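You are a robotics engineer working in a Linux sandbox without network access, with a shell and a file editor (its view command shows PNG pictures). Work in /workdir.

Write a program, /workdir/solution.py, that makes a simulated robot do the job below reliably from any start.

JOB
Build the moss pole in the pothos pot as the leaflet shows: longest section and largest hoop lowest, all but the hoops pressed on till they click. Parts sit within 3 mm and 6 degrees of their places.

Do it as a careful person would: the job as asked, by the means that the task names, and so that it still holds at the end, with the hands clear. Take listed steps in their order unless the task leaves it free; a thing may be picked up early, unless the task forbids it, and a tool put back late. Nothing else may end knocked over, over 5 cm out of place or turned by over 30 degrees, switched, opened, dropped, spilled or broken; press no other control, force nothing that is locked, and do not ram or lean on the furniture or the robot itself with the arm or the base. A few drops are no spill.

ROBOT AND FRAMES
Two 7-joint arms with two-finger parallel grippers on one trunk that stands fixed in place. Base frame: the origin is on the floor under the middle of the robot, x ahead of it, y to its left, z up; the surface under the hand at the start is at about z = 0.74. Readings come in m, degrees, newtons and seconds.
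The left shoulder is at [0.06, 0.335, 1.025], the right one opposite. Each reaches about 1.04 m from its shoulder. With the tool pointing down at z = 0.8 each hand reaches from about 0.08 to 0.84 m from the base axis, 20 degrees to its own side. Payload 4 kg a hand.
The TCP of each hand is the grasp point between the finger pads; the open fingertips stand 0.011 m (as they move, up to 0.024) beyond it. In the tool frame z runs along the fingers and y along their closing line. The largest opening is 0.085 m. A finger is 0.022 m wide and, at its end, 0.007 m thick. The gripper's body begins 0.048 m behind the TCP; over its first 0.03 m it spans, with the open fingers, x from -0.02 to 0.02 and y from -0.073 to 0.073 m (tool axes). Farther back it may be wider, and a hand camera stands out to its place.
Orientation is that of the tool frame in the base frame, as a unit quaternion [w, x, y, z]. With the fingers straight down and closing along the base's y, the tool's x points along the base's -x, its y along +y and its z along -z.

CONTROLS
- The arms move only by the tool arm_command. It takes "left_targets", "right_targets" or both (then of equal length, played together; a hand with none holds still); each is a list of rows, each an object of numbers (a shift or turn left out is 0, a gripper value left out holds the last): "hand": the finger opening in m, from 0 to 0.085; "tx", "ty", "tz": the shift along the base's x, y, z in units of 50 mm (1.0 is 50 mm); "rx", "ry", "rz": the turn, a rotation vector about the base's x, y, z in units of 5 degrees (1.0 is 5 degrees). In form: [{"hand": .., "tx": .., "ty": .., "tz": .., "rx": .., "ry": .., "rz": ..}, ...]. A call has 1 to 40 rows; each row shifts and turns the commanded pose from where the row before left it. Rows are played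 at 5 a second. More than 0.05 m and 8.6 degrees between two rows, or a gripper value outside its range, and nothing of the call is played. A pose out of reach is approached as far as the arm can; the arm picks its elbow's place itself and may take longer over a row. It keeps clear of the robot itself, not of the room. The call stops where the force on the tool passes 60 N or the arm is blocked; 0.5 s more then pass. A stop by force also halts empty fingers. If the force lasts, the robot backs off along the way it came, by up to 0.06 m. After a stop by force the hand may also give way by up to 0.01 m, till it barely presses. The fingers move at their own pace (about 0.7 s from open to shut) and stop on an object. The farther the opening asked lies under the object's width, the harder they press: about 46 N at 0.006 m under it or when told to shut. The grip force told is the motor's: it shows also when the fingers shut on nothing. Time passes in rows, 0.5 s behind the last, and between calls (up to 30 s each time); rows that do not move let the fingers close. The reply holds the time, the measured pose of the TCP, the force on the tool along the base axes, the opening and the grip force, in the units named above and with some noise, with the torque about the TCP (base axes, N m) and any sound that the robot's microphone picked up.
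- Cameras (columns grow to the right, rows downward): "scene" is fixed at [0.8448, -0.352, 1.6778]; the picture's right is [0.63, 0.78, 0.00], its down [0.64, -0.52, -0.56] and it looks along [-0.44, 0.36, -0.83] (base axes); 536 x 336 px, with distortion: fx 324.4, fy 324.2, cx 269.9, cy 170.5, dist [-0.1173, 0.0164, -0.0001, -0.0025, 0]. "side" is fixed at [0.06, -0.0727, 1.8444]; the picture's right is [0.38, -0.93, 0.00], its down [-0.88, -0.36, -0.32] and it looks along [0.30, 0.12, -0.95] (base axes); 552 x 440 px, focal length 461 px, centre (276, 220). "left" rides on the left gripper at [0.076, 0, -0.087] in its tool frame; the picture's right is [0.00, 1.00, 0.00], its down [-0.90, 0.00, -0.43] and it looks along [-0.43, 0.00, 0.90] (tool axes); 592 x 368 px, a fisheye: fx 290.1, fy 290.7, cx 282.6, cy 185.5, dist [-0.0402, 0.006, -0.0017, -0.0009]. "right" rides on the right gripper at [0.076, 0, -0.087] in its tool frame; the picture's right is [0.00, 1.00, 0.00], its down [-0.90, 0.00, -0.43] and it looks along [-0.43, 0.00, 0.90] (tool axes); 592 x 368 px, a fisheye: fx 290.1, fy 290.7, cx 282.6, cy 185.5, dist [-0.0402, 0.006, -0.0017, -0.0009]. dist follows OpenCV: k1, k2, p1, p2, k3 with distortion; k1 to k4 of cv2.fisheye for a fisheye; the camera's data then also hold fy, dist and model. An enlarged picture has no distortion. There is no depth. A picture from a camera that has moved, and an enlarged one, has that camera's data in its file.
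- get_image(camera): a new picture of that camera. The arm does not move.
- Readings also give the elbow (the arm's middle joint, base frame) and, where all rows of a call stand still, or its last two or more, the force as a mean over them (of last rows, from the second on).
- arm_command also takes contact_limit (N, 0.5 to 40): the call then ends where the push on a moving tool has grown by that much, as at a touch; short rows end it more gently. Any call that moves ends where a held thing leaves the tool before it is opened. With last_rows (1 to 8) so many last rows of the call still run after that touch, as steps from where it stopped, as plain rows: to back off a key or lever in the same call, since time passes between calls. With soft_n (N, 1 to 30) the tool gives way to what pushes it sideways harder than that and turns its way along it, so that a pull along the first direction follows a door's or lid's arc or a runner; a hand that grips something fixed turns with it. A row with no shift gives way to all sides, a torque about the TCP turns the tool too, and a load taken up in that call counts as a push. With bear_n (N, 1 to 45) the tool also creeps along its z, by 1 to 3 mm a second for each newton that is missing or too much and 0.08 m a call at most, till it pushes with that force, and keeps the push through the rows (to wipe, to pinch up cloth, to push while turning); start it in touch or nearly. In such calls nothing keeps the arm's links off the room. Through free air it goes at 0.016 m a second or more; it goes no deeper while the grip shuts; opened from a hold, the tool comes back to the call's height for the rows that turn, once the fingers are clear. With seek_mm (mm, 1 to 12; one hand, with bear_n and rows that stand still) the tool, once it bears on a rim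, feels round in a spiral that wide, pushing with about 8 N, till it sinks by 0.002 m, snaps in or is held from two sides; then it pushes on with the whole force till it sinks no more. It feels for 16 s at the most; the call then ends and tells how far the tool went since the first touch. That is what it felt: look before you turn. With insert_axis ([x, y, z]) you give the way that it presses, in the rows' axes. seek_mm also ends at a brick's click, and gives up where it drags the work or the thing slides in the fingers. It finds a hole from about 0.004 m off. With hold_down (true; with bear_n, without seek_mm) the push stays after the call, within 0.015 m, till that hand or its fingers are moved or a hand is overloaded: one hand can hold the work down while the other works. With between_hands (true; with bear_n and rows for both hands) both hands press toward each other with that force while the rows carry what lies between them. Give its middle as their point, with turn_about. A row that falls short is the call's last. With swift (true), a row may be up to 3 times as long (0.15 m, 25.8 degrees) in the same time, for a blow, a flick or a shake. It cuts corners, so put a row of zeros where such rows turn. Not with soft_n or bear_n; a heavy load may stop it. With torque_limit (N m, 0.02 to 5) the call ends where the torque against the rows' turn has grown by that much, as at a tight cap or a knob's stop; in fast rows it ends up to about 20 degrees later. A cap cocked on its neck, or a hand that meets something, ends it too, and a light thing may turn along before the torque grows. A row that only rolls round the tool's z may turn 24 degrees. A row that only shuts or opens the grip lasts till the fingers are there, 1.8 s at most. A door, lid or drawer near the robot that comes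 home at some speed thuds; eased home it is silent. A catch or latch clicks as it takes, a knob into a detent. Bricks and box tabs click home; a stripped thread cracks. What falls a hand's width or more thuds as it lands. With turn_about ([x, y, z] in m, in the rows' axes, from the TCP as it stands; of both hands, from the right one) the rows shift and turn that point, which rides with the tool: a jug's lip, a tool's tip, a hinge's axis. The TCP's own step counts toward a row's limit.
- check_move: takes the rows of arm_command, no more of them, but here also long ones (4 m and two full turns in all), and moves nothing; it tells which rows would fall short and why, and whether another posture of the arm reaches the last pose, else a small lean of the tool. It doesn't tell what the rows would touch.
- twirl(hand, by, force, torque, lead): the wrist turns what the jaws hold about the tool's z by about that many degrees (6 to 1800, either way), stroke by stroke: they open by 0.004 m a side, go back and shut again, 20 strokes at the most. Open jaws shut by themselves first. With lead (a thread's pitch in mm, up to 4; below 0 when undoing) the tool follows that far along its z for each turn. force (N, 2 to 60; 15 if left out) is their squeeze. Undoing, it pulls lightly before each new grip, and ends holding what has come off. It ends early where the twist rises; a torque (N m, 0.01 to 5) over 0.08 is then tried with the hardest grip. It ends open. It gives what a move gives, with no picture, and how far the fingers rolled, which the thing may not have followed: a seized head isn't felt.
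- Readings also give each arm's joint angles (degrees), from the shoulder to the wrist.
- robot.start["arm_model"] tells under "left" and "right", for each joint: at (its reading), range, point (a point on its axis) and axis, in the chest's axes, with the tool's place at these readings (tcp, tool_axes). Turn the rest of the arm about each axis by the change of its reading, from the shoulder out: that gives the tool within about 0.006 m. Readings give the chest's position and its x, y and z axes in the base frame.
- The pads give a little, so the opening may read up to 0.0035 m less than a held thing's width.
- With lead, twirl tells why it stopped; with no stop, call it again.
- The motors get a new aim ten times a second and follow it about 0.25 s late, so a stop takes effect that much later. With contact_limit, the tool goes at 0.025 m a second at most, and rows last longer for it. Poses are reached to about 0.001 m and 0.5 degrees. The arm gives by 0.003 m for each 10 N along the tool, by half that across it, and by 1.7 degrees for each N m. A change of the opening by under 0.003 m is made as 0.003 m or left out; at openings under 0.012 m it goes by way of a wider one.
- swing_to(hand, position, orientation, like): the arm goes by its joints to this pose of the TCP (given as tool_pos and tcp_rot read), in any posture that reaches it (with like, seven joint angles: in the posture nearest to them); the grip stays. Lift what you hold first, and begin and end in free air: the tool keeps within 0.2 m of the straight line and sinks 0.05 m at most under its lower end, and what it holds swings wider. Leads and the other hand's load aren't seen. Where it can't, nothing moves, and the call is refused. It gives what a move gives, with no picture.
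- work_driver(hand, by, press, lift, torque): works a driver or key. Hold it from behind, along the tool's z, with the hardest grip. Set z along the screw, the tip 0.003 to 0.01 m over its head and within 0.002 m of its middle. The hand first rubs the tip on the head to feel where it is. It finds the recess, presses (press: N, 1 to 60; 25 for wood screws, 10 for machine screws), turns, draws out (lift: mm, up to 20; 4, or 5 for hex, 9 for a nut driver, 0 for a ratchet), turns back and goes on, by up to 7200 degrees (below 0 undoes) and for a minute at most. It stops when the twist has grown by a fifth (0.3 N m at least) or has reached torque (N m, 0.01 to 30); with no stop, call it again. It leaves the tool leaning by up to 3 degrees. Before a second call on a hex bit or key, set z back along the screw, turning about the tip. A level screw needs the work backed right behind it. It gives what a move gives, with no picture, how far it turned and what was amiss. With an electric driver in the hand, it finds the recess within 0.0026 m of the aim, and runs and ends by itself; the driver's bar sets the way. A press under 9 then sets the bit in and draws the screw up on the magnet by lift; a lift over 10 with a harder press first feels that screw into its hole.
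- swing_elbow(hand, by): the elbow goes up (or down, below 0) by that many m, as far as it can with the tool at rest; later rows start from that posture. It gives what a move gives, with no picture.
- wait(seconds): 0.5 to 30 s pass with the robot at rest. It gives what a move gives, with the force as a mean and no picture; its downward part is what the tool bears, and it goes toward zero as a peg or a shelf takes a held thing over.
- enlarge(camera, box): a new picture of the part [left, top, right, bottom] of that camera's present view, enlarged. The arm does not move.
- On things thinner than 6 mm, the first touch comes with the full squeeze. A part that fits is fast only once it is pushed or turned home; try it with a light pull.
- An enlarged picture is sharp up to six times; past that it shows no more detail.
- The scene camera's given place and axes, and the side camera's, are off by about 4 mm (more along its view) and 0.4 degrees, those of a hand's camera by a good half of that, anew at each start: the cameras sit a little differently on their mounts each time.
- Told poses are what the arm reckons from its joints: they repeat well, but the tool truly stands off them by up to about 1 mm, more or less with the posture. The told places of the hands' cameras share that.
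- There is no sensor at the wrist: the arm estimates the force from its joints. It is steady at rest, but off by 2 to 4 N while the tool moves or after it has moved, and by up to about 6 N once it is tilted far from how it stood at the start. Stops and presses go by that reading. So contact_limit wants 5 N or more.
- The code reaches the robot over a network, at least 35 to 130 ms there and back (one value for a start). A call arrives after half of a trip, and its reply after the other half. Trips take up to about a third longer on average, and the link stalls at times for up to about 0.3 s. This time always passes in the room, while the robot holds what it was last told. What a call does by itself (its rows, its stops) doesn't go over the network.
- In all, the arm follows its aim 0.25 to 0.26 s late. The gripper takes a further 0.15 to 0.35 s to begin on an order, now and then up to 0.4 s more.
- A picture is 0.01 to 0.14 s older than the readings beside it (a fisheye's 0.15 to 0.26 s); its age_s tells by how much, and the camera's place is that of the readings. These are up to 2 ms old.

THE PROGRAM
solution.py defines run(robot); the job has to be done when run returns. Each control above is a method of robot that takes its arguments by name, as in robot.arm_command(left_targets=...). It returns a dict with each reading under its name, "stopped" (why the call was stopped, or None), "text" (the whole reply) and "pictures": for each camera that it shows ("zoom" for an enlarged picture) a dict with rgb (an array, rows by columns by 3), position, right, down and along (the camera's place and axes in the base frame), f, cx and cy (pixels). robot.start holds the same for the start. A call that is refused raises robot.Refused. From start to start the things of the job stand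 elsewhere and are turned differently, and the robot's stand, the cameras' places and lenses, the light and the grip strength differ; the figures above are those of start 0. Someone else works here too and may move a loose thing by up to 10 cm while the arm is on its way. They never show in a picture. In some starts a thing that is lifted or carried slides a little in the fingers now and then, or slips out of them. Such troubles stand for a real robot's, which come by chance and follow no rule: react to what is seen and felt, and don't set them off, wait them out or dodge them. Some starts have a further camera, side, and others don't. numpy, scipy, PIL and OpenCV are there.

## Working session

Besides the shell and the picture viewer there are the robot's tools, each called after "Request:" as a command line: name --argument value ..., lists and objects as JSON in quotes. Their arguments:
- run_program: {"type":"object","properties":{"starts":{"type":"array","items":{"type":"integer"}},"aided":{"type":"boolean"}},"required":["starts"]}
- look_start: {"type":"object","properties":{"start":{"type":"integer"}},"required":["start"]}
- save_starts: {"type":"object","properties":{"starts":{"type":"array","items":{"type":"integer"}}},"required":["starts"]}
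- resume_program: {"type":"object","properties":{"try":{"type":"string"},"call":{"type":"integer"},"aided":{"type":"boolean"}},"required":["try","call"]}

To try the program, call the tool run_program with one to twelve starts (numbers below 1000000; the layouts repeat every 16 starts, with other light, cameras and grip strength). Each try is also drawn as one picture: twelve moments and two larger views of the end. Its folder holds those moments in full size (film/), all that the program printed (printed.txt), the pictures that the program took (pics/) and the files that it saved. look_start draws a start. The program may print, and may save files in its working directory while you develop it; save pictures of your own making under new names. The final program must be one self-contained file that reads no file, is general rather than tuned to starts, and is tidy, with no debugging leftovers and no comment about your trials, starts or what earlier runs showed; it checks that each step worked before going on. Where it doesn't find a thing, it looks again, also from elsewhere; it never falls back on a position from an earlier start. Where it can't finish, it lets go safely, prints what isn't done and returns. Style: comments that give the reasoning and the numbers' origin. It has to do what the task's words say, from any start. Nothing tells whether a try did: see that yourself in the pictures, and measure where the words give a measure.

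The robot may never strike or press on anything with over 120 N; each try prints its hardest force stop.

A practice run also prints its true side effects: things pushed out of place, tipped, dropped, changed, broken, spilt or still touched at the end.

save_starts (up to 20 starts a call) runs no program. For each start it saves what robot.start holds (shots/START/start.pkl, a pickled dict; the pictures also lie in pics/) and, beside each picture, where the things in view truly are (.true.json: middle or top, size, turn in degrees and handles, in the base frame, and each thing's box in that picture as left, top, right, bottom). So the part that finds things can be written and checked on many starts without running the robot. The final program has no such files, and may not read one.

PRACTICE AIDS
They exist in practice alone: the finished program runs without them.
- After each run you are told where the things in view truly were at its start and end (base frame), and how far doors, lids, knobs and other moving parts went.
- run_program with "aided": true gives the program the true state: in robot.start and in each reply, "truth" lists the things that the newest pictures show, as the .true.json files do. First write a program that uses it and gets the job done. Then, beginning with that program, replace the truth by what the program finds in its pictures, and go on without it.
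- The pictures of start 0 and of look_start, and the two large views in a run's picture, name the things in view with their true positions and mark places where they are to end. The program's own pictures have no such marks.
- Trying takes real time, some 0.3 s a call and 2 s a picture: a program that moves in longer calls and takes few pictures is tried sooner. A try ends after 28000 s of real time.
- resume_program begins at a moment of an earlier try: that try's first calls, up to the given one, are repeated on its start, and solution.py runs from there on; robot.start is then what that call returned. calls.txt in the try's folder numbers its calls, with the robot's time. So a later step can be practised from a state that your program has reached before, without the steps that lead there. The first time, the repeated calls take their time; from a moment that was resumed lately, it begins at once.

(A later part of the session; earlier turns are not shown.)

Request:
run_program --starts '[28,29,30,31,32,33]'

```text
start 28: the program ran to its end; ended at 1414 s after 957 calls; force stops 0; side effects: none; picture: runs/039_start28/film.png
truly, at the start (base frame, m): potted pothos middle [0.459, 0.002, 0.815], turned -1.0 degrees; large hoop middle [0.621, -0.197, 0.756], turned -174.0 degrees; medium hoop middle [0.565, -0.36, 0.756], turned -162.0 degrees; small hoop middle [0.446, -0.161, 0.756], turned 91.0 degrees; black stake middle [0.404, 0.492, 0.772], turned 60.0 degrees; long coir section middle [0.578, 0.391, 0.772], turned -62.0 degrees; medium coir section middle [0.465, 0.401, 0.772], turned 99.0 degrees; short coir section middle [0.416, 0.13, 0.763], turned 111.0 degrees; white drip cup middle [0.403, -0.308, 0.775], turned -168.0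 degrees; yellow lid middle [0.427, -0.413, 0.756], turned 46.0 degrees; right pole parts board middle [0.502, -0.271, 0.744], turned -88.0 degrees; left pole parts board middle [0.49, 0.355, 0.768], turned -96.0 degrees; pole leaflet middle [0.822, 0.072, 0.873], turned -92.0 degrees
truly, at the end (base frame, m): potted pothos middle [0.549, 0.007, 0.815], turned -5.0 degrees; large hoop middle [0.556, -0.016, 0.923], turned -44.0 degrees; medium hoop middle [0.556, -0.015, 0.999], turned 90.0 degrees; small hoop middle [0.556, -0.015, 1.058], turned 16.0 degrees; black stake middle [0.556, -0.015, 0.817], turned -177.0 degrees; long coir section middle [0.556, -0.015, 0.891], turned -138.0 degrees; medium coir section middle [0.556, -0.015, 0.977], turned 118.0 degrees; short coir section middle [0.556, -0.015, 1.044], turned -112.0 degrees; white drip cup middle [0.556, -0.015, 1.092], turned 117.0 degrees; yellow lid middle [0.556, -0.015, 1.116], turned 160.0 degrees; right pole parts board middle [0.503, -0.271, 0.744], turned -88.0 degrees; left pole parts board middle [0.49, 0.355, 0.768], turned -96.0 degrees
truly, parts that move: brown carton right bottom flap turns from 90 (shut) to 0 (open) degrees: -0 at the start, -0 to -0 on the way, -0 at the end; brown carton right wall turns from 90 (shut) to 0 (open) degrees: 2 at the start, 2 to 2 on the way, 2 at the end; brown carton right top flap turns from 90 (shut) to 0 (open) degrees: -0 at the start, -0 to -0 on the way, -0 at the end; brown carton back wall turns from 90 (shut) to 0 (open) degrees: 178 at the start, 178 to 178 on the way, 178 at the end; brown carton back bottom flap turns from 90 (shut) to 0 (open) degrees: 0 at the start, 0 to 0 on the way, 0 at the end
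stake: the pot is not where it should be
The moss pole is built.

start 29: the program ran to its end; ended at 1304 s after 872 calls; force stops 0; side effects: none; picture: runs/039_start29/film.png
truly, at the start (base frame, m): potted pothos middle [0.41, 0.079, 0.815], turned 82.0 degrees; large hoop middle [0.485, -0.14, 0.756], turned -67.0 degrees; medium hoop middle [0.525, -0.303, 0.756], turned -90.0 degrees; small hoop middle [0.326, -0.12, 0.756], turned 87.0 degrees; black stake middle [0.268, 0.293, 0.761], turned 110.0 degrees; long coir section middle [0.52, 0.508, 0.772], turned -178.0 degrees; medium coir section middle [0.422, 0.483, 0.772], turned -135.0 degrees; short coir section middle [0.596, 0.377, 0.772], turned -134.0 degrees; white drip cup middle [0.35, -0.258, 0.775], turned 85.0 degrees; yellow lid middle [0.292, -0.372, 0.753], turned 126.0 degrees; left pole parts board middle [0.444, 0.378, 0.768], turned -86.0 degrees; right pole parts board middle [0.455, -0.225, 0.744], turned -90.0 degrees; pole leaflet middle [0.761, -0.01, 0.873], turned -89.0 degrees
truly, at the end (base frame, m): potted pothos middle [0.41, 0.079, 0.815], turned 82.0 degrees; large hoop middle [0.432, 0.084, 0.923], turned -16.0 degrees; medium hoop middle [0.433, 0.084, 0.999], turned 15.0 degrees; small hoop middle [0.432, 0.084, 1.058], turned 166.0 degrees; black stake middle [0.432, 0.084, 0.817], turned 175.0 degrees; long coir section middle [0.432, 0.084, 0.891], turned 27.0 degrees; medium coir section middle [0.432, 0.084, 0.977], turned -158.0 degrees; short coir section middle [0.432, 0.084, 1.044], turned 103.0 degrees; white drip cup middle [0.432, 0.084, 1.092], turned -126.0 degrees; yellow lid middle [0.432, 0.084, 1.116], turned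 -54.0 degrees; right pole parts board middle [0.455, -0.225, 0.744], turned -90.0 degrees; left pole parts board middle [0.444, 0.378, 0.768], turned -86.0 degrees
truly, parts that move: brown carton right wall turns from 90 (shut) to 0 (open) degrees: 2 at the start, 2 to 2 on the way, 2 at the end; brown carton right top flap turns from 90 (shut) to 0 (open) degrees: -0 at the start, -0 to -0 on the way, -0 at the end; brown carton right bottom flap turns from 90 (shut) to 0 (open) degrees: -0 at the start, -0 to -0 on the way, -0 at the end; brown carton back top flap turns from 90 (shut) to 0 (open) degrees: 0 at the start, 0 to 0 on the way, 0 at the end; brown carton back bottom flap turns from 90 (shut) to 0 (open) degrees: 0 at the start, 0 to 0 on the way, 0 at the end
The moss pole is built.

start 30: the program ran to its end; ended at 2154 s after 1445 calls; force stops 0; side effects: none; picture: runs/039_start30/film.png
truly, at the start (base frame, m): potted pothos middle [0.599, 0.107, 0.815], turned 90.0 degrees; large hoop middle [0.613, -0.114, 0.756], turned -40.0 degrees; medium hoop middle [0.693, -0.312, 0.756], turned -5.0 degrees; small hoop middle [0.423, -0.002, 0.747], turned -167.0 degrees; black stake middle [0.463, 0.363, 0.772], turned 105.0 degrees; long coir section middle [0.639, 0.497, 0.772], turned 7.0 degrees; medium coir section middle [0.514, 0.532, 0.772], turned 69.0 degrees; short coir section middle [0.664, 0.382, 0.772], turned -14.0 degrees; white drip cup middle [0.5, -0.263, 0.775], turned 120.0 degrees; yellow lid middle [0.402, -0.335, 0.756], turned -148.0 degrees; left pole parts board middle [0.556, 0.404, 0.768], turned -85.0 degrees; right pole parts board middle [0.555, -0.225, 0.744], turned -90.0 degrees
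truly, at the end (base frame, m): potted pothos middle [0.599, 0.107, 0.815], turned 90.0 degrees; large hoop middle [0.62, 0.116, 0.923], turned 85.0 degrees; medium hoop middle [0.621, 0.116, 0.999], turned 29.0 degrees; small hoop middle [0.621, 0.117, 1.058], turned 175.0 degrees; black stake middle [0.621, 0.116, 0.817], turned -64.0 degrees; long coir section middle [0.621, 0.116, 0.891], turned 113.0 degrees; medium coir section middle [0.621, 0.116, 0.977], turned 146.0 degrees; short coir section middle [0.621, 0.116, 1.044], turned -139.0 degrees; white drip cup middle [0.621, 0.116, 1.092], turned 42.0 degrees; yellow lid middle [0.621, 0.116, 1.116], turned 4.0 degrees; right pole parts board middle [0.555, -0.225, 0.744], turned -90.0 degrees
truly, parts that move: brown carton right wall turns from 90 (shut) to 0 (open) degrees: 2 at the start, 2 to 2 on the way, 2 at the end; brown carton right bottom flap turns from 90 (shut) to 0 (open) degrees: -0 at the start, -0 to -0 on the way, -0 at the end; brown carton back bottom flap turns from 90 (shut) to 0 (open) degrees: 0 at the start, 0 to 0 on the way, 0 at the end; brown carton back wall turns from 90 (shut) to 0 (open) degrees: 178 at the start, 178 to 178 on the way, 178 at the end
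medium hoop: the right arm was stopped (right hand): the held thing left the tool; the commanded pose is now the measured one
medium hoop: the right arm was stopped (right hand): the held thing left the tool; the commanded pose is now the measured one
medium hoop: the medium hoop is not where it should be
cup: the right arm was stopped (right hand): the held thing left the tool; the commanded pose is now the measured one
cup: the right arm was stopped (right hand): the held thing left the tool; the commanded pose is now the measured one
The moss pole is built.

start 31: the program ran to its end; ended at 1274 s after 865 calls; force stops 0; side effects: none; picture: runs/039_start31/film.png
truly, at the start (base frame, m): potted pothos middle [0.612, 0.148, 0.815], turned -84.0 degrees; large hoop middle [0.62, -0.092, 0.756], turned -83.0 degrees; medium hoop middle [0.638, -0.228, 0.756], turned -83.0 degrees; small hoop middle [0.435, -0.038, 0.756], turned -86.0 degrees; black stake middle [0.44, 0.417, 0.772], turned 32.0 degrees; long coir section middle [0.514, 0.582, 0.771], turned 4.0 degrees; medium coir section middle [0.485, 0.515, 0.795], turned -92.0 degrees; short coir section middle [0.708, 0.438, 0.771], turned 33.0 degrees; white drip cup middle [0.504, -0.205, 0.775], turned 53.0 degrees; yellow lid middle [0.495, -0.326, 0.755], turned 28.0 degrees; right pole parts board middle [0.559, -0.16, 0.744], turned -83.0 degrees; left pole parts board middle [0.544, 0.453, 0.768], turned -92.0 degrees
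truly, at the end (base frame, m): potted pothos middle [0.612, 0.148, 0.815], turned -84.0 degrees; large hoop middle [0.591, 0.137, 0.923], turned 180.0 degrees; medium hoop middle [0.591, 0.137, 0.999], turned 59.0 degrees; small hoop middle [0.591, 0.138, 1.058], turned -150.0 degrees; black stake middle [0.591, 0.137, 0.817], turned -178.0 degrees; long coir section middle [0.591, 0.137, 0.891], turned -101.0 degrees; medium coir section middle [0.591, 0.137, 0.977], turned 105.0 degrees; short coir section middle [0.591, 0.137, 1.044], turned 94.0 degrees; white drip cup middle [0.591, 0.137, 1.092], turned 146.0 degrees; yellow lid middle [0.591, 0.137, 1.116], turned -167.0 degrees; left pole parts board middle [0.544, 0.453, 0.768], turned -92.0 degrees
truly, parts that move: brown carton right bottom flap turns from 90 (shut) to 0 (open) degrees: -0 at the start, -0 to -0 on the way, -0 at the end; brown carton right wall turns from 90 (shut) to 0 (open) degrees: 2 at the start, 2 to 2 on the way, 2 at the end; brown carton back bottom flap turns from 90 (shut) to 0 (open) degrees: 0 at the start, 0 to 0 on the way, 0 at the end; brown carton back wall turns from 90 (shut) to 0 (open) degrees: 178 at the start, 178 to 178 on the way, 178 at the end
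The moss pole is built.

start 32: the program ran to its end; ended at 1236 s after 853 calls; force stops 0; side effects: none; picture: runs/039_start32/film.png
truly, at the start (base frame, m): potted pothos middle [0.342, 0.034, 0.815], turned 5.0 degrees; large hoop middle [0.479, -0.208, 0.756], turned -93.0 degrees; medium hoop middle [0.472, -0.346, 0.756], turned -93.0 degrees; small hoop middle [0.319, -0.163, 0.756], turned -127.0 degrees; black stake middle [0.533, 0.449, 0.763], turned -15.0 degrees; long coir section middle [0.451, 0.391, 0.772], turned 144.0 degrees; medium coir section middle [0.385, 0.443, 0.772], turned 29.0 degrees; short coir section middle [0.367, 0.256, 0.772], turned -83.0 degrees; white drip cup middle [0.345, -0.34, 0.775], turned -119.0 degrees; yellow lid middle [0.236, -0.271, 0.754], turned 155.0 degrees; pole leaflet middle [0.721, -0.022, 0.873], turned -97.0 degrees; right pole parts board middle [0.406, -0.265, 0.744], turned -93.0 degrees; left pole parts board middle [0.378, 0.348, 0.768], turned -93.0 degrees
truly, at the end (base frame, m): potted pothos middle [0.342, 0.034, 0.815], turned 5.0 degrees; large hoop middle [0.353, 0.013, 0.923], turned -61.0 degrees; medium hoop middle [0.353, 0.013, 0.999], turned -69.0 degrees; small hoop middle [0.353, 0.013, 1.058], turned 29.0 degrees; black stake middle [0.353, 0.013, 0.817], turned 161.0 degrees; long coir section middle [0.353, 0.013, 0.891], turned 6.0 degrees; medium coir section middle [0.353, 0.013, 0.977], turned 93.0 degrees; short coir section middle [0.353, 0.013, 1.044], turned 108.0 degrees; white drip cup middle [0.353, 0.013, 1.092], turned 43.0 degrees; yellow lid middle [0.353, 0.013, 1.116], turned 81.0 degrees; right pole parts board middle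 [0.406, -0.265, 0.744], turned -93.0 degrees; left pole parts board middle [0.378, 0.348, 0.768], turned -93.0 degrees; green tape gun middle [0.396, 0.698, 0.769], turned 4.0 degrees
truly, parts that move: brown carton right top flap turns from 90 (shut) to 0 (open) degrees: -0 at the start, -0 to -0 on the way, -0 at the end; brown carton right wall turns from 90 (shut) to 0 (open) degrees: 2 at the start, 2 to 2 on the way, 2 at the end; brown carton right bottom flap turns from 90 (shut) to 0 (open) degrees: -0 at the start, -0 to -0 on the way, -0 at the end; brown carton back wall turns from 90 (shut) to 0 (open) degrees: 178 at the start, 178 to 178 on the way, 178 at the end
The moss pole is built.

start 33: the program ran to its end; ended at 1240 s after 856 calls; force stops 0; side effects: none; picture: runs/039_start33/film.png
truly, at the start (base frame, m): potted pothos middle [0.487, 0.078, 0.815], turned 94.0 degrees; large hoop middle [0.598, -0.15, 0.756], turned 110.0 degrees; medium hoop middle [0.56, -0.317, 0.756], turned -152.0 degrees; small hoop middle [0.39, -0.148, 0.756], turned -126.0 degrees; black stake middle [0.372, 0.237, 0.772], turned -89.0 degrees; long coir section middle [0.594, 0.545, 0.771], turned -42.0 degrees; medium coir section middle [0.514, 0.466, 0.772], turned 54.0 degrees; short coir section middle [0.43, 0.441, 0.772], turned 49.0 degrees; white drip cup middle [0.429, -0.254, 0.775], turned -109.0 degrees; yellow lid middle [0.342, -0.359, 0.755], turned 52.0 degrees; right pole parts board middle [0.497, -0.225, 0.744], turned -86.0 degrees; left pole parts board middle [0.485, 0.39, 0.768], turned -85.0 degrees; pole leaflet middle [0.823, 0.034, 0.873], turned -98.0 degrees
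truly, at the end (base frame, m): potted pothos middle [0.487, 0.078, 0.815], turned 94.0 degrees; large hoop middle [0.509, 0.089, 0.923], turned 135.0 degrees; medium hoop middle [0.509, 0.089, 0.999], turned 70.0 degrees; small hoop middle [0.509, 0.089, 1.058], turned 54.0 degrees; black stake middle [0.509, 0.089, 0.817], turned 116.0 degrees; long coir section middle [0.509, 0.089, 0.891], turned 101.0 degrees; medium coir section middle [0.509, 0.089, 0.977], turned 53.0 degrees; short coir section middle [0.509, 0.089, 1.044], turned 51.0 degrees; white drip cup middle [0.509, 0.089, 1.092], turned 71.0 degrees; yellow lid middle [0.509, 0.089, 1.116], turned -49.0 degrees; right pole parts board middle [0.497, -0.225, 0.744], turned -86.0 degrees; left pole parts board middle [0.485, 0.39, 0.768], turned -85.0 degrees
truly, parts that move: brown carton right wall turns from 90 (shut) to 0 (open) degrees: 2 at the start, 2 to 2 on the way, 2 at the end; brown carton right top flap turns from 90 (shut) to 0 (open) degrees: -0 at the start, -0 to -0 on the way, -0 at the end; brown carton back top flap turns from 90 (shut) to 0 (open) degrees: 0 at the start, 0 to 0 on the way, 0 at the end; brown carton right bottom flap turns from 90 (shut) to 0 (open) degrees: -0 at the start, -0 to -0 on the way, -0 at the end; brown carton back bottom flap turns from 90 (shut) to 0 (open) degrees: 0 at the start, 0 to 0 on the way, 0 at the end
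The moss pole is built.
```

View /workdir/runs/039_start28/film.png

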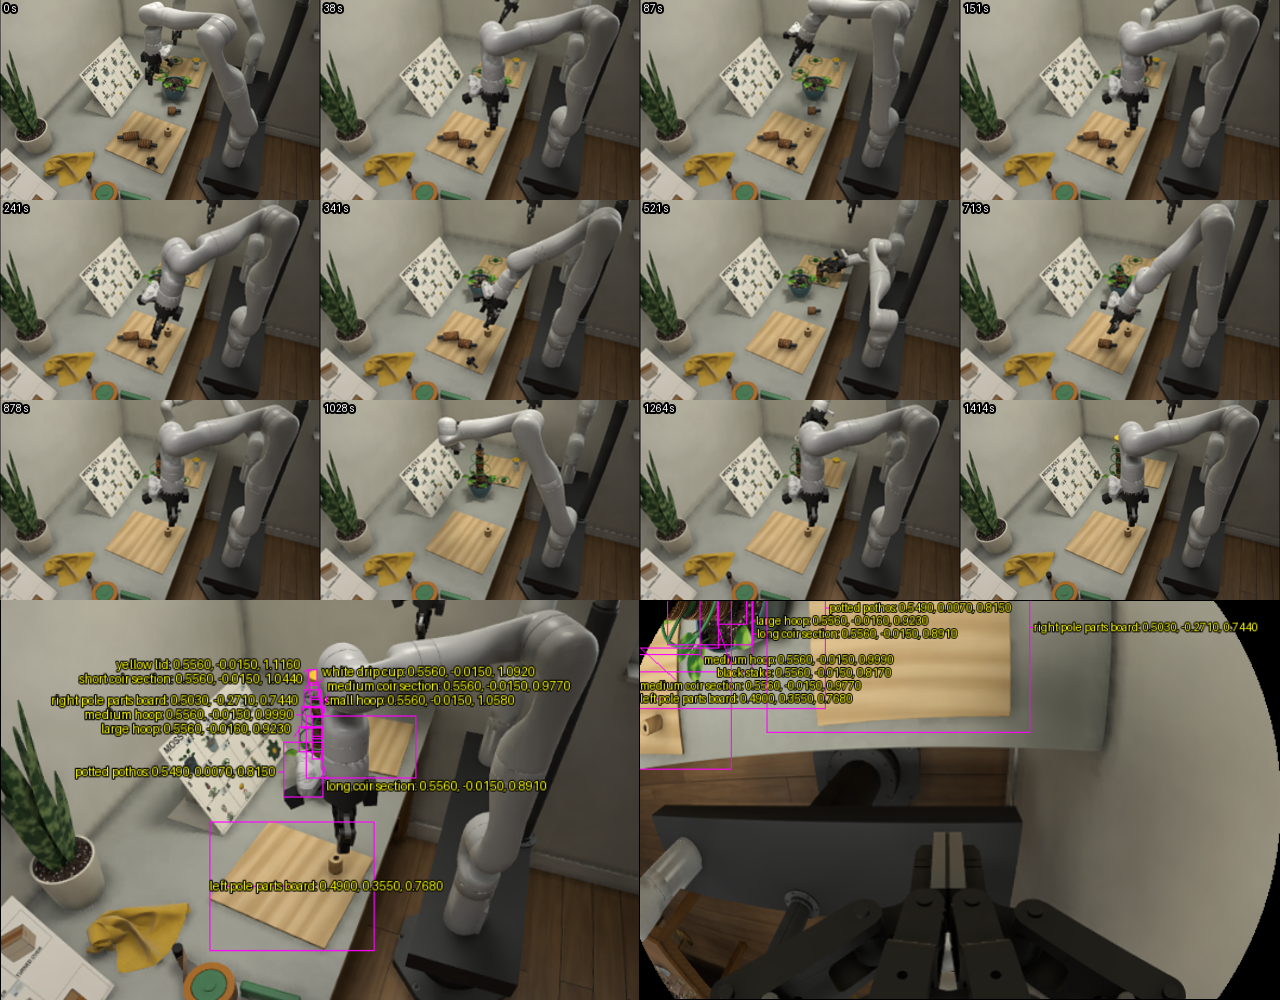

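View /workdir/runs/039_start30/film.png

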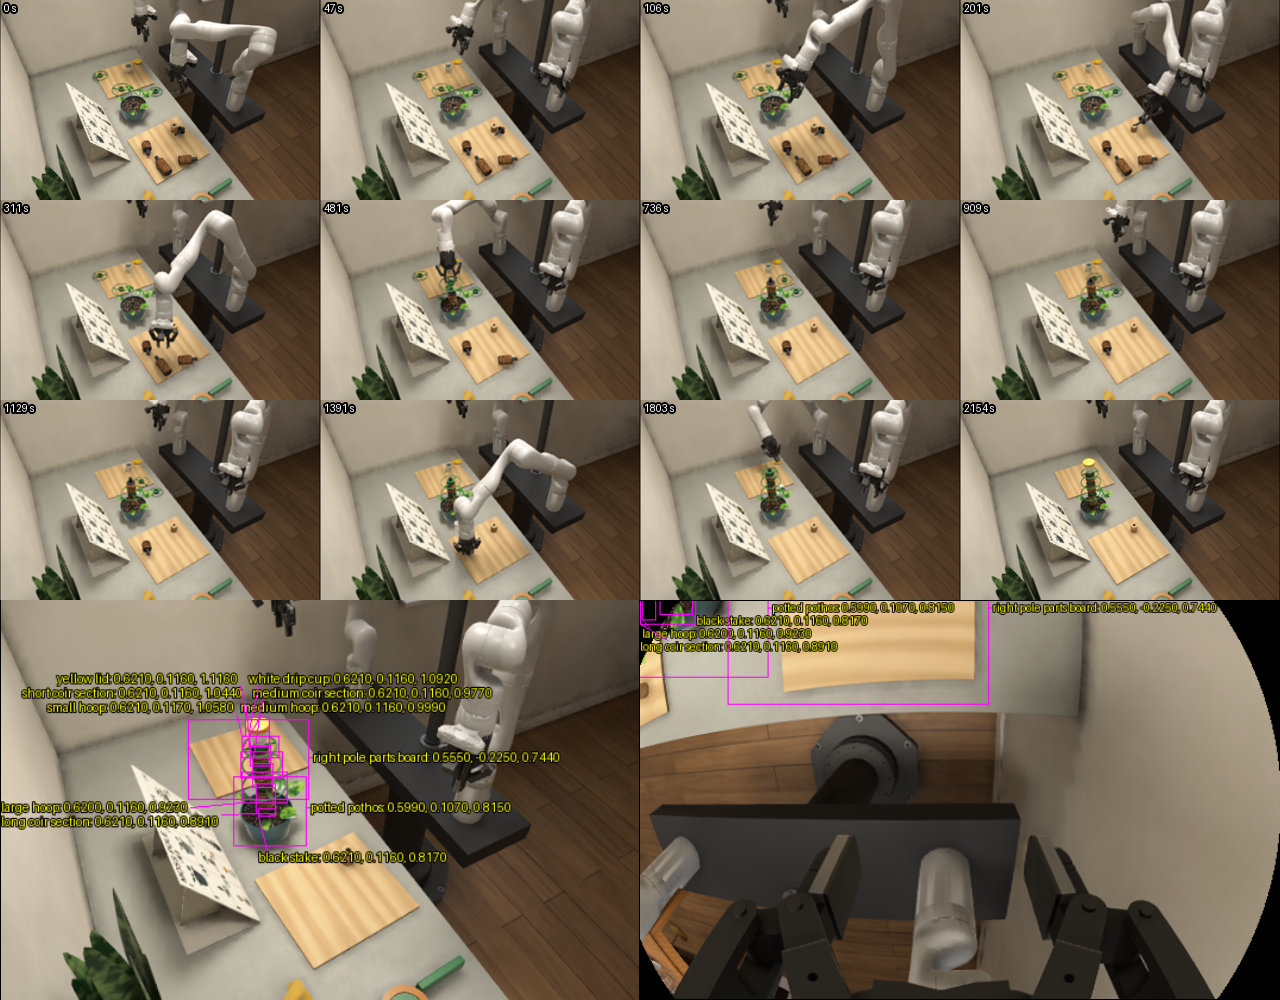

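```bash
cd /workdir; ls runs/039_start28 runs/039_start28/film; ls runs/039_start28/pics | grep png | sed -n '1,75p' | tr '\n' ' '; sed -n '95,175p' runs/039_start28/calls.txt | awk '{printf "%s:%s:%s ",$1,$2,substr($4,1,5)}'
```

```text
runs/039_start28:
calls.txt
film
film.png
pics
printed.txt
solution.py

runs/039_start28/film:
00_0s.png
01_38s.png
02_87s.png
03_151s.png
04_241s.png
05_341s.png
06_521s.png
07_713s.png
08_878s.png
09_1028s.png
10_1264s.png
11_1414s.png
000_left.png 000_right.png 000_scene.png 000_side.png 008_right.png 011_right.png 015_right.png 019_right.png 022_right.png 026_right.png 029_right.png 031_zoom.png 035_right.png 037_zoom.png 041_right.png 043_zoom.png 046_right.png 050_right.png 053_right.png 061_left.png 065_left.png 068_left.png 072_left.png 076_left.png 079_left.png 083_left.png 085_zoom.png 089_left.png 091_zoom.png 094_left.png 097_zoom.png 100_left.png 104_left.png 107_left.png 115_zoom.png 119_zoom.png 122_zoom.png 126_zoom.png 131_zoom.png 135_zoom.png 142_right.png 146_right.png 149_right.png 152_right.png 156_right.png 159_right.png 162_right.png 165_right.png 169_right.png 172_right.png 175_right.png 178_right.png 184_left.png 187_left.png 191_left.png 194_left.png 197_left.png 200_left.png 203_left.png 207_left.png 210_left.png 213_left.png 216_left.png 220_left.png 227_zoom.png 233_zoom.png 238_zoom.png 245_zoom.png 248_zoom.png 251_zoom.png 258_zoom.png 268_zoom.png 276_zoom.png 281_zoom.png 286_zoom.png 95:147.9:wait 96:148.0:enlar 97:149.7:swing 98:150.8:wait 99:150.8:enlar 100:152.3:swing 101:153.4:wait 102:153.4:enlar 103:161.1:swing 104:162.2:wait 105:162.2:enlar 106:163.4:swing 107:165.0:swing 108:166.0:swing 109:167.1:wait 110:167.2:enlar 111:169.8:swing 112:170.9:wait 113:171.0:enlar 114:182.9:swing 115:185.8:swing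 116:188.6:swing 117:191.4:swing 118:192.5:wait 119:192.5:get_i 120:194.9:swing 121:196.0:wait 122:196.1:get_i 123:197.7:swing 124:198.8:wait 125:198.9:get_i 126:200.2:swing 127:201.3:wait 128:201.4:get_i 129:203.0:swing 130:204.1:wait 131:204.2:get_i 132:206.3:swing 133:207.4:wait 134:207.5:get_i 135:208.9:swing 136:209.9:wait 137:210.0:get_i 138:212.2:swing 139:213.3:wait 140:213.3:get_i 141:215.2:swing 142:216.2:wait 143:216.3:get_i 144:217.7:swing 145:218.8:wait 146:218.9:get_i 147:220.6:swing 148:221.7:wait 149:221.8:get_i 150:223.8:swing 151:224.9:wait 152:225.0:get_i 153:228.1:swing 154:230.1:swing 155:232.2:swing 156:233.3:wait 157:233.4:get_i 158:236.3:swing 159:237.3:wait 160:237.4:get_i 161:240.0:swing 162:241.1:wait 163:241.2:get_i 164:242.5:swing 165:243.6:wait 166:243.6:get_i 167:245.9:swing 168:247.0:wait 169:247.1:get_i 170:249.6:swing 171:250.7:wait 172:250.7:get_i 173:252.1:swing 174:253.2:wait 175:253.2:get_i 
```

```bash
cd /workdir; cat > zm.py <<'EOF'
import sys,glob,cv2,numpy as np
run,t0,t1=sys.argv[1],float(sys.argv[2]),float(sys.argv[3])
C=[l.split() for l in open(f'runs/{run}/calls.txt') if l[0].isdigit()];T=[float(c[1]) for c in C if c[3]=='enlarge']
Z=sorted(glob.glob(f'runs/{run}/pics/*_zoom.png'),key=lambda f:int(f.split('/')[-1].split('_')[0]));print(len(T),len(Z))
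ims=[]
for t,f in zip(T,Z):
    if t0<=t<=t1:
        im=cv2.resize(cv2.imread(f),(260,260));cv2.putText(im,'%.0f'%t,(4,18),0,0.6,(0,0,255),2);ims.append(im)
while len(ims)%6:ims.append(np.zeros_like(ims[0]))
cv2.imwrite('v/a.png',np.vstack([np.hstack(ims[i:i+6]) for i in range(0,len(ims),6)]))
EOF
python3 zm.py 039_start30 1250 1390
```

```text
155 155
```

View /workdir/v/a.png

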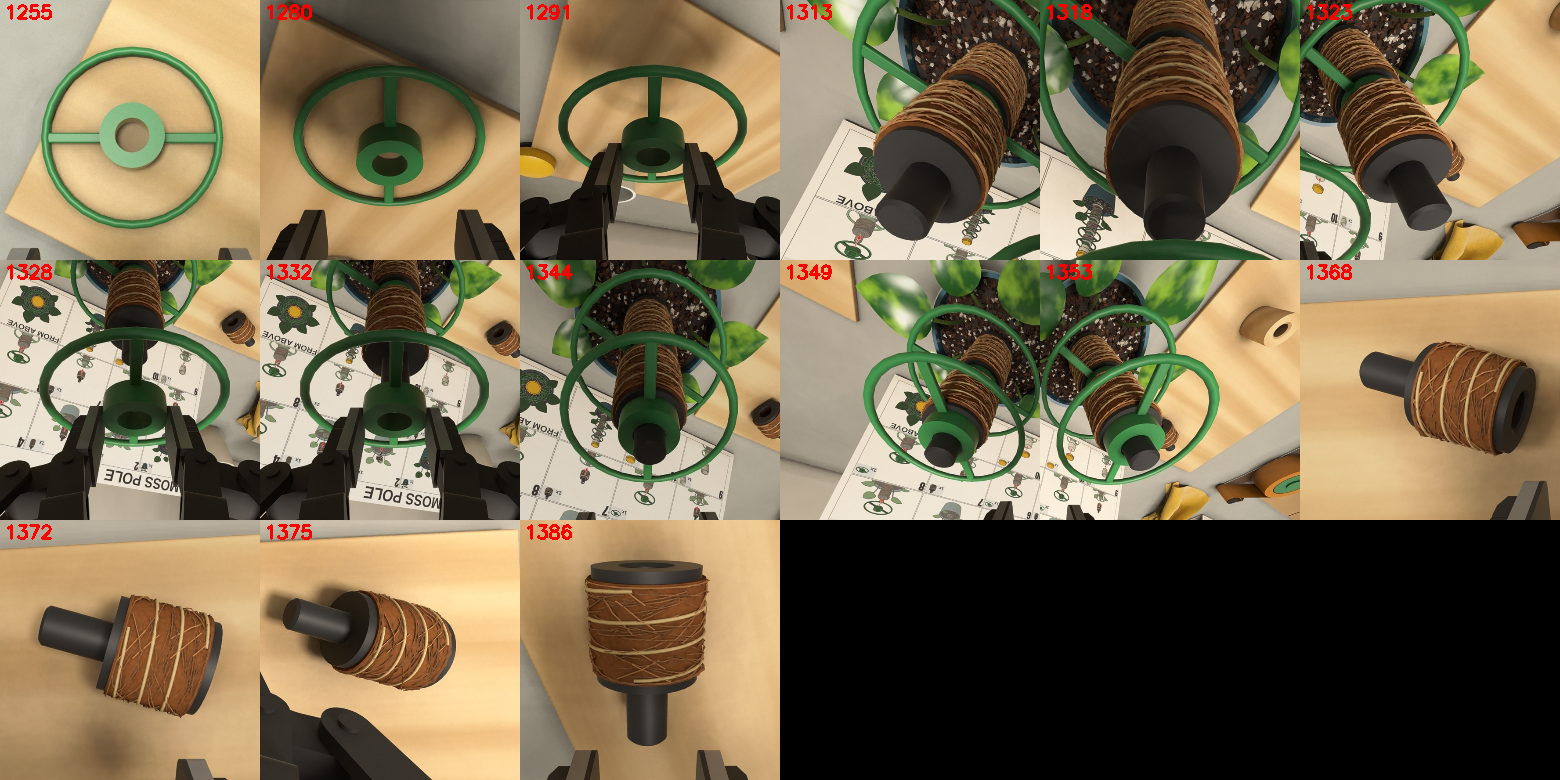

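Request:
run_program --starts '[34,35,36,37,38,39]'

```text
start 34: the program ran to its end; ended at 1179 s after 831 calls; force stops 0; side effects: none; picture: runs/040_start34/film.png
truly, at the start (base frame, m): potted pothos middle [0.484, 0.045, 0.815], turned -83.0 degrees; large hoop middle [0.546, -0.155, 0.756], turned -90.0 degrees; medium hoop middle [0.505, -0.296, 0.756], turned -78.0 degrees; small hoop middle [0.36, -0.157, 0.756], turned -54.0 degrees; black stake middle [0.631, 0.346, 0.763], turned 160.0 degrees; long coir section middle [0.471, 0.382, 0.771], turned 23.0 degrees; medium coir section middle [0.435, 0.454, 0.771], turned 98.0 degrees; short coir section middle [0.381, 0.223, 0.771], turned -3.0 degrees; white drip cup middle [0.371, -0.3, 0.775], turned -90.0 degrees; yellow lid middle [0.439, -0.418, 0.756], turned 161.0 degrees; left pole parts board middle [0.469, 0.341, 0.768], turned -94.0 degrees; right pole parts board middle [0.456, -0.276, 0.744], turned -90.0 degrees; pole leaflet middle [0.764, 0.042, 0.873], turned -93.0 degrees
truly, at the end (base frame, m): potted pothos middle [0.484, 0.045, 0.815], turned -83.0 degrees; large hoop middle [0.463, 0.034, 0.923], turned -60.0 degrees; medium hoop middle [0.464, 0.034, 0.999], turned 15.0 degrees; small hoop middle [0.463, 0.034, 1.058], turned 165.0 degrees; black stake middle [0.463, 0.034, 0.817], turned -157.0 degrees; long coir section middle [0.463, 0.034, 0.891], turned -177.0 degrees; medium coir section middle [0.463, 0.034, 0.977], turned -156.0 degrees; short coir section middle [0.463, 0.034, 1.044], turned 172.0 degrees; white drip cup middle [0.463, 0.034, 1.092], turned -165.0 degrees; yellow lid middle [0.463, 0.034, 1.116], turned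 56.0 degrees; right pole parts board middle [0.456, -0.276, 0.744], turned -90.0 degrees; left pole parts board middle [0.469, 0.341, 0.768], turned -94.0 degrees; green tape gun middle [0.447, 0.698, 0.769], turned 4.0 degrees
truly, parts that move: brown carton right wall turns from 90 (shut) to 0 (open) degrees: 2 at the start, 2 to 2 on the way, 2 at the end; brown carton right bottom flap turns from 90 (shut) to 0 (open) degrees: -0 at the start, -0 to -0 on the way, -0 at the end; brown carton right top flap turns from 90 (shut) to 0 (open) degrees: -0 at the start, -0 to -0 on the way, -0 at the end; brown carton back wall turns from 90 (shut) to 0 (open) degrees: 178 at the start, 178 to 178 on the way, 178 at the end; brown carton back bottom flap turns from 90 (shut) to 0 (open) degrees: 0 at the start, 0 to 0 on the way, 0 at the end
The moss pole is built.

start 35: the program ran to its end; ended at 1495 s after 1011 calls; force stops 0; side effects: none; picture: runs/040_start35/film.png
truly, at the start (base frame, m): potted pothos middle [0.424, -0.039, 0.815], turned -180.0 degrees; large hoop middle [0.49, -0.24, 0.756], turned 66.0 degrees; medium hoop middle [0.528, -0.413, 0.756], turned 172.0 degrees; small hoop middle [0.303, -0.27, 0.755], turned -77.0 degrees; black stake middle [0.324, 0.21, 0.772], turned 28.0 degrees; long coir section middle [0.454, 0.391, 0.772], turned 116.0 degrees; medium coir section middle [0.517, 0.317, 0.771], turned -36.0 degrees; short coir section middle [0.325, 0.3, 0.771], turned -108.0 degrees; white drip cup middle [0.382, -0.368, 0.775], turned 4.0 degrees; yellow lid middle [0.35, -0.467, 0.756], turned 103.0 degrees; right pole parts board middle [0.469, -0.322, 0.744], turned -88.0 degrees; left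 pole parts board middle [0.433, 0.24, 0.768], turned -91.0 degrees; pole leaflet middle [0.772, 0.011, 0.873], turned -96.0 degrees
truly, at the end (base frame, m): potted pothos middle [0.424, -0.039, 0.815], turned -180.0 degrees; large hoop middle [0.415, -0.016, 0.923], turned 165.0 degrees; medium hoop middle [0.415, -0.016, 0.999], turned 104.0 degrees; small hoop middle [0.415, -0.017, 1.058], turned -31.0 degrees; black stake middle [0.415, -0.017, 0.817], turned 135.0 degrees; long coir section middle [0.415, -0.017, 0.891], turned 139.0 degrees; medium coir section middle [0.415, -0.017, 0.977], turned 86.0 degrees; short coir section middle [0.415, -0.017, 1.044], turned 100.0 degrees; white drip cup middle [0.415, -0.017, 1.092], turned -176.0 degrees; yellow lid middle [0.415, -0.017, 1.116], turned -2.0 degrees; right pole parts board middle [0.469, -0.322, 0.744], turned -88.0 degrees; green tape gun middle [0.446, 0.648, 0.769], turned 4.0 degrees
truly, parts that move: brown carton right wall turns from 90 (shut) to 0 (open) degrees: 2 at the start, 2 to 2 on the way, 2 at the end; brown carton right top flap turns from 90 (shut) to 0 (open) degrees: -0 at the start, -0 to -0 on the way, -0 at the end; brown carton right bottom flap turns from 90 (shut) to 0 (open) degrees: -0 at the start, -0 to -0 on the way, -0 at the end
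long section: the long section is not where it should be
medium hoop: the fingers did not get round the medium hoop
The moss pole is built.

start 36: the program ran to its end; ended at 1750 s after 1229 calls; force stops 0; side effects: none; picture: runs/040_start36/film.png
truly, at the start (base frame, m): potted pothos middle [0.651, -0.056, 0.815], turned 94.0 degrees; large hoop middle [0.586, -0.264, 0.756], turned -175.0 degrees; medium hoop middle [0.686, -0.437, 0.756], turned -128.0 degrees; small hoop middle [0.408, -0.138, 0.747], turned 53.0 degrees; black stake middle [0.689, 0.107, 0.772], turned -68.0 degrees; long coir section middle [0.597, 0.534, 0.762], turned 90.0 degrees; medium coir section middle [0.602, 0.297, 0.772], turned -50.0 degrees; short coir section middle [0.419, 0.341, 0.772], turned -55.0 degrees; white drip cup middle [0.466, -0.389, 0.775], turned -97.0 degrees; yellow lid middle [0.425, -0.513, 0.756], turned -145.0 degrees; right pole parts board middle [0.553, -0.374, 0.744], turned -97.0 degrees; left pole parts board middle [0.55, 0.232, 0.768], turned -91.0 degrees
truly, at the end (base frame, m): potted pothos middle [0.651, -0.056, 0.815], turned 94.0 degrees; large hoop middle [0.672, -0.045, 0.923], turned 49.0 degrees; medium hoop middle [0.671, -0.046, 0.999], turned -179.0 degrees; small hoop middle [0.673, -0.046, 1.058], turned -135.0 degrees; black stake middle [0.672, -0.046, 0.817], turned -119.0 degrees; long coir section middle [0.672, -0.046, 0.891], turned 37.0 degrees; medium coir section middle [0.672, -0.046, 0.977], turned 134.0 degrees; short coir section middle [0.672, -0.046, 1.044], turned 129.0 degrees; white drip cup middle [0.672, -0.046, 1.092], turned -160.0 degrees; yellow lid middle [0.672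, -0.046, 1.116], turned -9.0 degrees; right pole parts board middle [0.553, -0.374, 0.744], turned -97.0 degrees; green tape gun middle [0.546, 0.598, 0.769], turned 4.0 degrees
truly, parts that move: brown carton right bottom flap turns from 90 (shut) to 0 (open) degrees: -0 at the start, -0 to -0 on the way, -0 at the end; brown carton right wall turns from 90 (shut) to 0 (open) degrees: 2 at the start, 2 to 2 on the way, 2 at the end; brown carton right top flap turns from 90 (shut) to 0 (open) degrees: -0 at the start, -0 to -0 on the way, -0 at the end; brown carton back bottom flap turns from 90 (shut) to 0 (open) degrees: 0 at the start, 0 to 0 on the way, 0 at the end; brown carton back wall turns from 90 (shut) to 0 (open) degrees: 178 at the start, 178 to 178 on the way, 178 at the end; brown carton back top flap turns from 90 (shut) to 0 (open) degrees: 0 at the start, 0 to 0 on the way, 0 at the end
long section: the left arm was stopped (left hand): the held thing left the tool; the commanded pose is now the measured one
long section: lifting the long section was stopped
short section: the left arm was stopped (left hand): the held thing left the tool; the commanded pose is now the measured one
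The moss pole is built.

start 37: the program ran to its end; ended at 1171 s after 857 calls; force stops 0; side effects: none; picture: runs/040_start37/film.png
truly, at the start (base frame, m): potted pothos middle [0.52, 0.048, 0.815], turned -97.0 degrees; large hoop middle [0.623, -0.169, 0.756], turned -74.0 degrees; medium hoop middle [0.645, -0.351, 0.756], turned -89.0 degrees; small hoop middle [0.415, -0.195, 0.756], turned 30.0 degrees; black stake middle [0.416, 0.341, 0.767], turned -41.0 degrees; long coir section middle [0.671, 0.628, 0.762], turned -108.0 degrees; medium coir section middle [0.685, 0.383, 0.772], turned -76.0 degrees; short coir section middle [0.625, 0.309, 0.772], turned -167.0 degrees; white drip cup middle [0.49, -0.3, 0.775], turned -89.0 degrees; yellow lid middle [0.455, -0.395, 0.756], turned -75.0 degrees; left pole parts board middle [0.555, 0.335, 0.768], turned -90.0 degrees; right pole parts board middle [0.574, -0.274, 0.744], turned -89.0 degrees
truly, at the end (base frame, m): potted pothos middle [0.52, 0.048, 0.815], turned -97.0 degrees; large hoop middle [0.498, 0.042, 0.923], turned 165.0 degrees; medium hoop middle [0.497, 0.042, 0.999], turned 16.0 degrees; small hoop middle [0.498, 0.042, 1.058], turned -166.0 degrees; black stake middle [0.498, 0.042, 0.817], turned -173.0 degrees; long coir section middle [0.498, 0.042, 0.891], turned -161.0 degrees; medium coir section middle [0.498, 0.042, 0.977], turned -98.0 degrees; short coir section middle [0.498, 0.042, 1.044], turned 169.0 degrees; white drip cup middle [0.498, 0.042, 1.092], turned -133.0 degrees; yellow lid middle [0.498, 0.042, 1.116], turned -180.0 degrees; right pole parts board middle [0.574, -0.274, 0.744], turned -89.0 degrees
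truly, parts that move: brown carton right bottom flap turns from 90 (shut) to 0 (open) degrees: -0 at the start, -0 to -0 on the way, -0 at the end; brown carton right wall turns from 90 (shut) to 0 (open) degrees: 2 at the start, 2 to 2 on the way, 2 at the end; brown carton back bottom flap turns from 90 (shut) to 0 (open) degrees: 0 at the start, 0 to 0 on the way, 0 at the end; brown carton right top flap turns from 90 (shut) to 0 (open) degrees: -0 at the start, -0 to -0 on the way, -0 at the end; brown carton back top flap turns from 90 (shut) to 0 (open) degrees: 0 at the start, 0 to 0 on the way, 0 at the end; brown carton back wall turns from 90 (shut) to 0 (open) degrees: 178 at the start, 178 to 178 on the way, 178 at the end
The moss pole is built.

start 38: the program ran to its end; ended at 1541 s after 1078 calls; force stops 0; side effects: none; picture: runs/040_start38/film.png
truly, at the start (base frame, m): potted pothos middle [0.525, 0.127, 0.815], turned -90.0 degrees; large hoop middle [0.568, -0.076, 0.756], turned 84.0 degrees; medium hoop middle [0.636, -0.239, 0.756], turned -35.0 degrees; small hoop middle [0.351, 0.058, 0.747], turned 169.0 degrees; black stake middle [0.439, 0.389, 0.772], turned -118.0 degrees; long coir section middle [0.621, 0.489, 0.771], turned -37.0 degrees; medium coir section middle [0.616, 0.583, 0.771], turned 83.0 degrees; short coir section middle [0.456, 0.31, 0.771], turned -121.0 degrees; white drip cup middle [0.372, -0.186, 0.775], turned 35.0 degrees; yellow lid middle [0.452, -0.31, 0.756], turned -97.0 degrees; left pole parts board middle [0.496, 0.451, 0.768], turned -95.0 degrees; right pole parts board middle [0.505, -0.175, 0.744], turned -90.0 degrees; pole leaflet middle [0.799, 0.157,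 0.873], turned -87.0 degrees
truly, at the end (base frame, m): potted pothos middle [0.525, 0.127, 0.815], turned -90.0 degrees; large hoop middle [0.504, 0.118, 0.923], turned 105.0 degrees; medium hoop middle [0.503, 0.118, 0.999], turned 17.0 degrees; small hoop middle [0.504, 0.118, 1.058], turned -16.0 degrees; black stake middle [0.504, 0.118, 0.817], turned -148.0 degrees; long coir section middle [0.504, 0.118, 0.891], turned -92.0 degrees; medium coir section middle [0.504, 0.118, 0.977], turned -162.0 degrees; short coir section middle [0.504, 0.118, 1.044], turned 113.0 degrees; white drip cup middle [0.504, 0.118, 1.092], turned -160.0 degrees; yellow lid middle [0.504, 0.118, 1.116], turned 159.0 degrees; left pole parts board middle [0.496, 0.451, 0.768], turned -95.0 degrees; right pole parts board middle [0.505, -0.175, 0.744], turned -90.0 degrees
truly, parts that move: brown carton right top flap turns from 90 (shut) to 0 (open) degrees: -0 at the start, -0 to -0 on the way, -0 at the end; brown carton right wall turns from 90 (shut) to 0 (open) degrees: 2 at the start, 2 to 2 on the way, 2 at the end; brown carton right bottom flap turns from 90 (shut) to 0 (open) degrees: -0 at the start, -0 to -0 on the way, -0 at the end; brown carton back top flap turns from 90 (shut) to 0 (open) degrees: 0 at the start, 0 to 0 on the way, 0 at the end
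lid: the right arm was stopped (right hand): the held thing left the tool; the commanded pose is now the measured one
lid: the right arm was stopped (right hand): the held thing left the tool; the commanded pose is now the measured one
The moss pole is built.

start 39: the program ran to its end; ended at 1227 s after 849 calls; force stops 0; side effects: none; picture: runs/040_start39/film.png
truly, at the start (base frame, m): potted pothos middle [0.543, 0.043, 0.815], turned -102.0 degrees; large hoop middle [0.578, -0.2, 0.756], turned -85.0 degrees; medium hoop middle [0.591, -0.338, 0.756], turned -85.0 degrees; small hoop middle [0.352, -0.103, 0.752], turned -94.0 degrees; black stake middle [0.344, 0.393, 0.772], turned 111.0 degrees; long coir section middle [0.509, 0.474, 0.772], turned -82.0 degrees; medium coir section middle [0.589, 0.394, 0.772], turned -122.0 degrees; short coir section middle [0.458, 0.256, 0.771], turned 135.0 degrees; white drip cup middle [0.453, -0.282, 0.775], turned 0.0 degrees; yellow lid middle [0.393, -0.402, 0.756], turned 172.0 degrees; right pole parts board middle [0.514, -0.266, 0.744], turned -85.0 degrees; left pole parts board middle [0.505, 0.335, 0.768], turned -90.0 degrees
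truly, at the end (base frame, m): potted pothos middle [0.543, 0.043, 0.815], turned -102.0 degrees; large hoop middle [0.519, 0.039, 0.923], turned 14.0 degrees; medium hoop middle [0.52, 0.039, 0.999], turned -166.0 degrees; small hoop middle [0.521, 0.039, 1.058], turned 60.0 degrees; black stake middle [0.52, 0.039, 0.817], turned 165.0 degrees; long coir section middle [0.52, 0.039, 0.891], turned -166.0 degrees; medium coir section middle [0.52, 0.039, 0.977], turned -153.0 degrees; short coir section middle [0.52, 0.039, 1.044], turned 101.0 degrees; white drip cup middle [0.52, 0.039, 1.092], turned -179.0 degrees; yellow lid middle [0.52, 0.039, 1.116], turned -67.0 degrees; right pole parts board middle [0.514, -0.266, 0.744], turned -85.0 degrees; left pole parts board middle [0.505, 0.335, 0.768], turned -90.0 degrees
truly, parts that move: brown carton right wall turns from 90 (shut) to 0 (open) degrees: 2 at the start, 2 to 2 on the way, 2 at the end; brown carton right bottom flap turns from 90 (shut) to 0 (open) degrees: -0 at the start, -0 to -0 on the way, -0 at the end; brown carton right top flap turns from 90 (shut) to 0 (open) degrees: -0 at the start, -0 to -0 on the way, -0 at the end; brown carton back bottom flap turns from 90 (shut) to 0 (open) degrees: 0 at the start, 0 to 0 on the way, 0 at the end
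The moss pole is built.
```

```bash
cd /workdir; cmp solution.py v/final_039.py && cmp solution.py runs/040_start39/solution.py && echo same; grep -n "open(\|pickle\|truth" solution.py; python3 - <<'EOF'
import cv2,glob,numpy as np
ims=[]
for r in ('040_start35','040_start36','040_start38'):
    fs=sorted(glob.glob(f'runs/{r}/film/*.png'))
    for i in ((0,4,5,11) if r.endswith('35') else (0,6,10,11)):
        im=cv2.resize(cv2.imread(fs[i]),(480,300));cv2.putText(im,r[4:]+' '+fs[i].split('_')[-1][:-4],(4,18),0,0.6,(0,0,255),2);ims.append(im)
cv2.imwrite('v/b.png',np.vstack([np.hstack(ims[i:i+4]) for i in range(0,12,4)]))
EOF
python3 zm.py 040_start35 790 1010
```

```text
same
133 133
```

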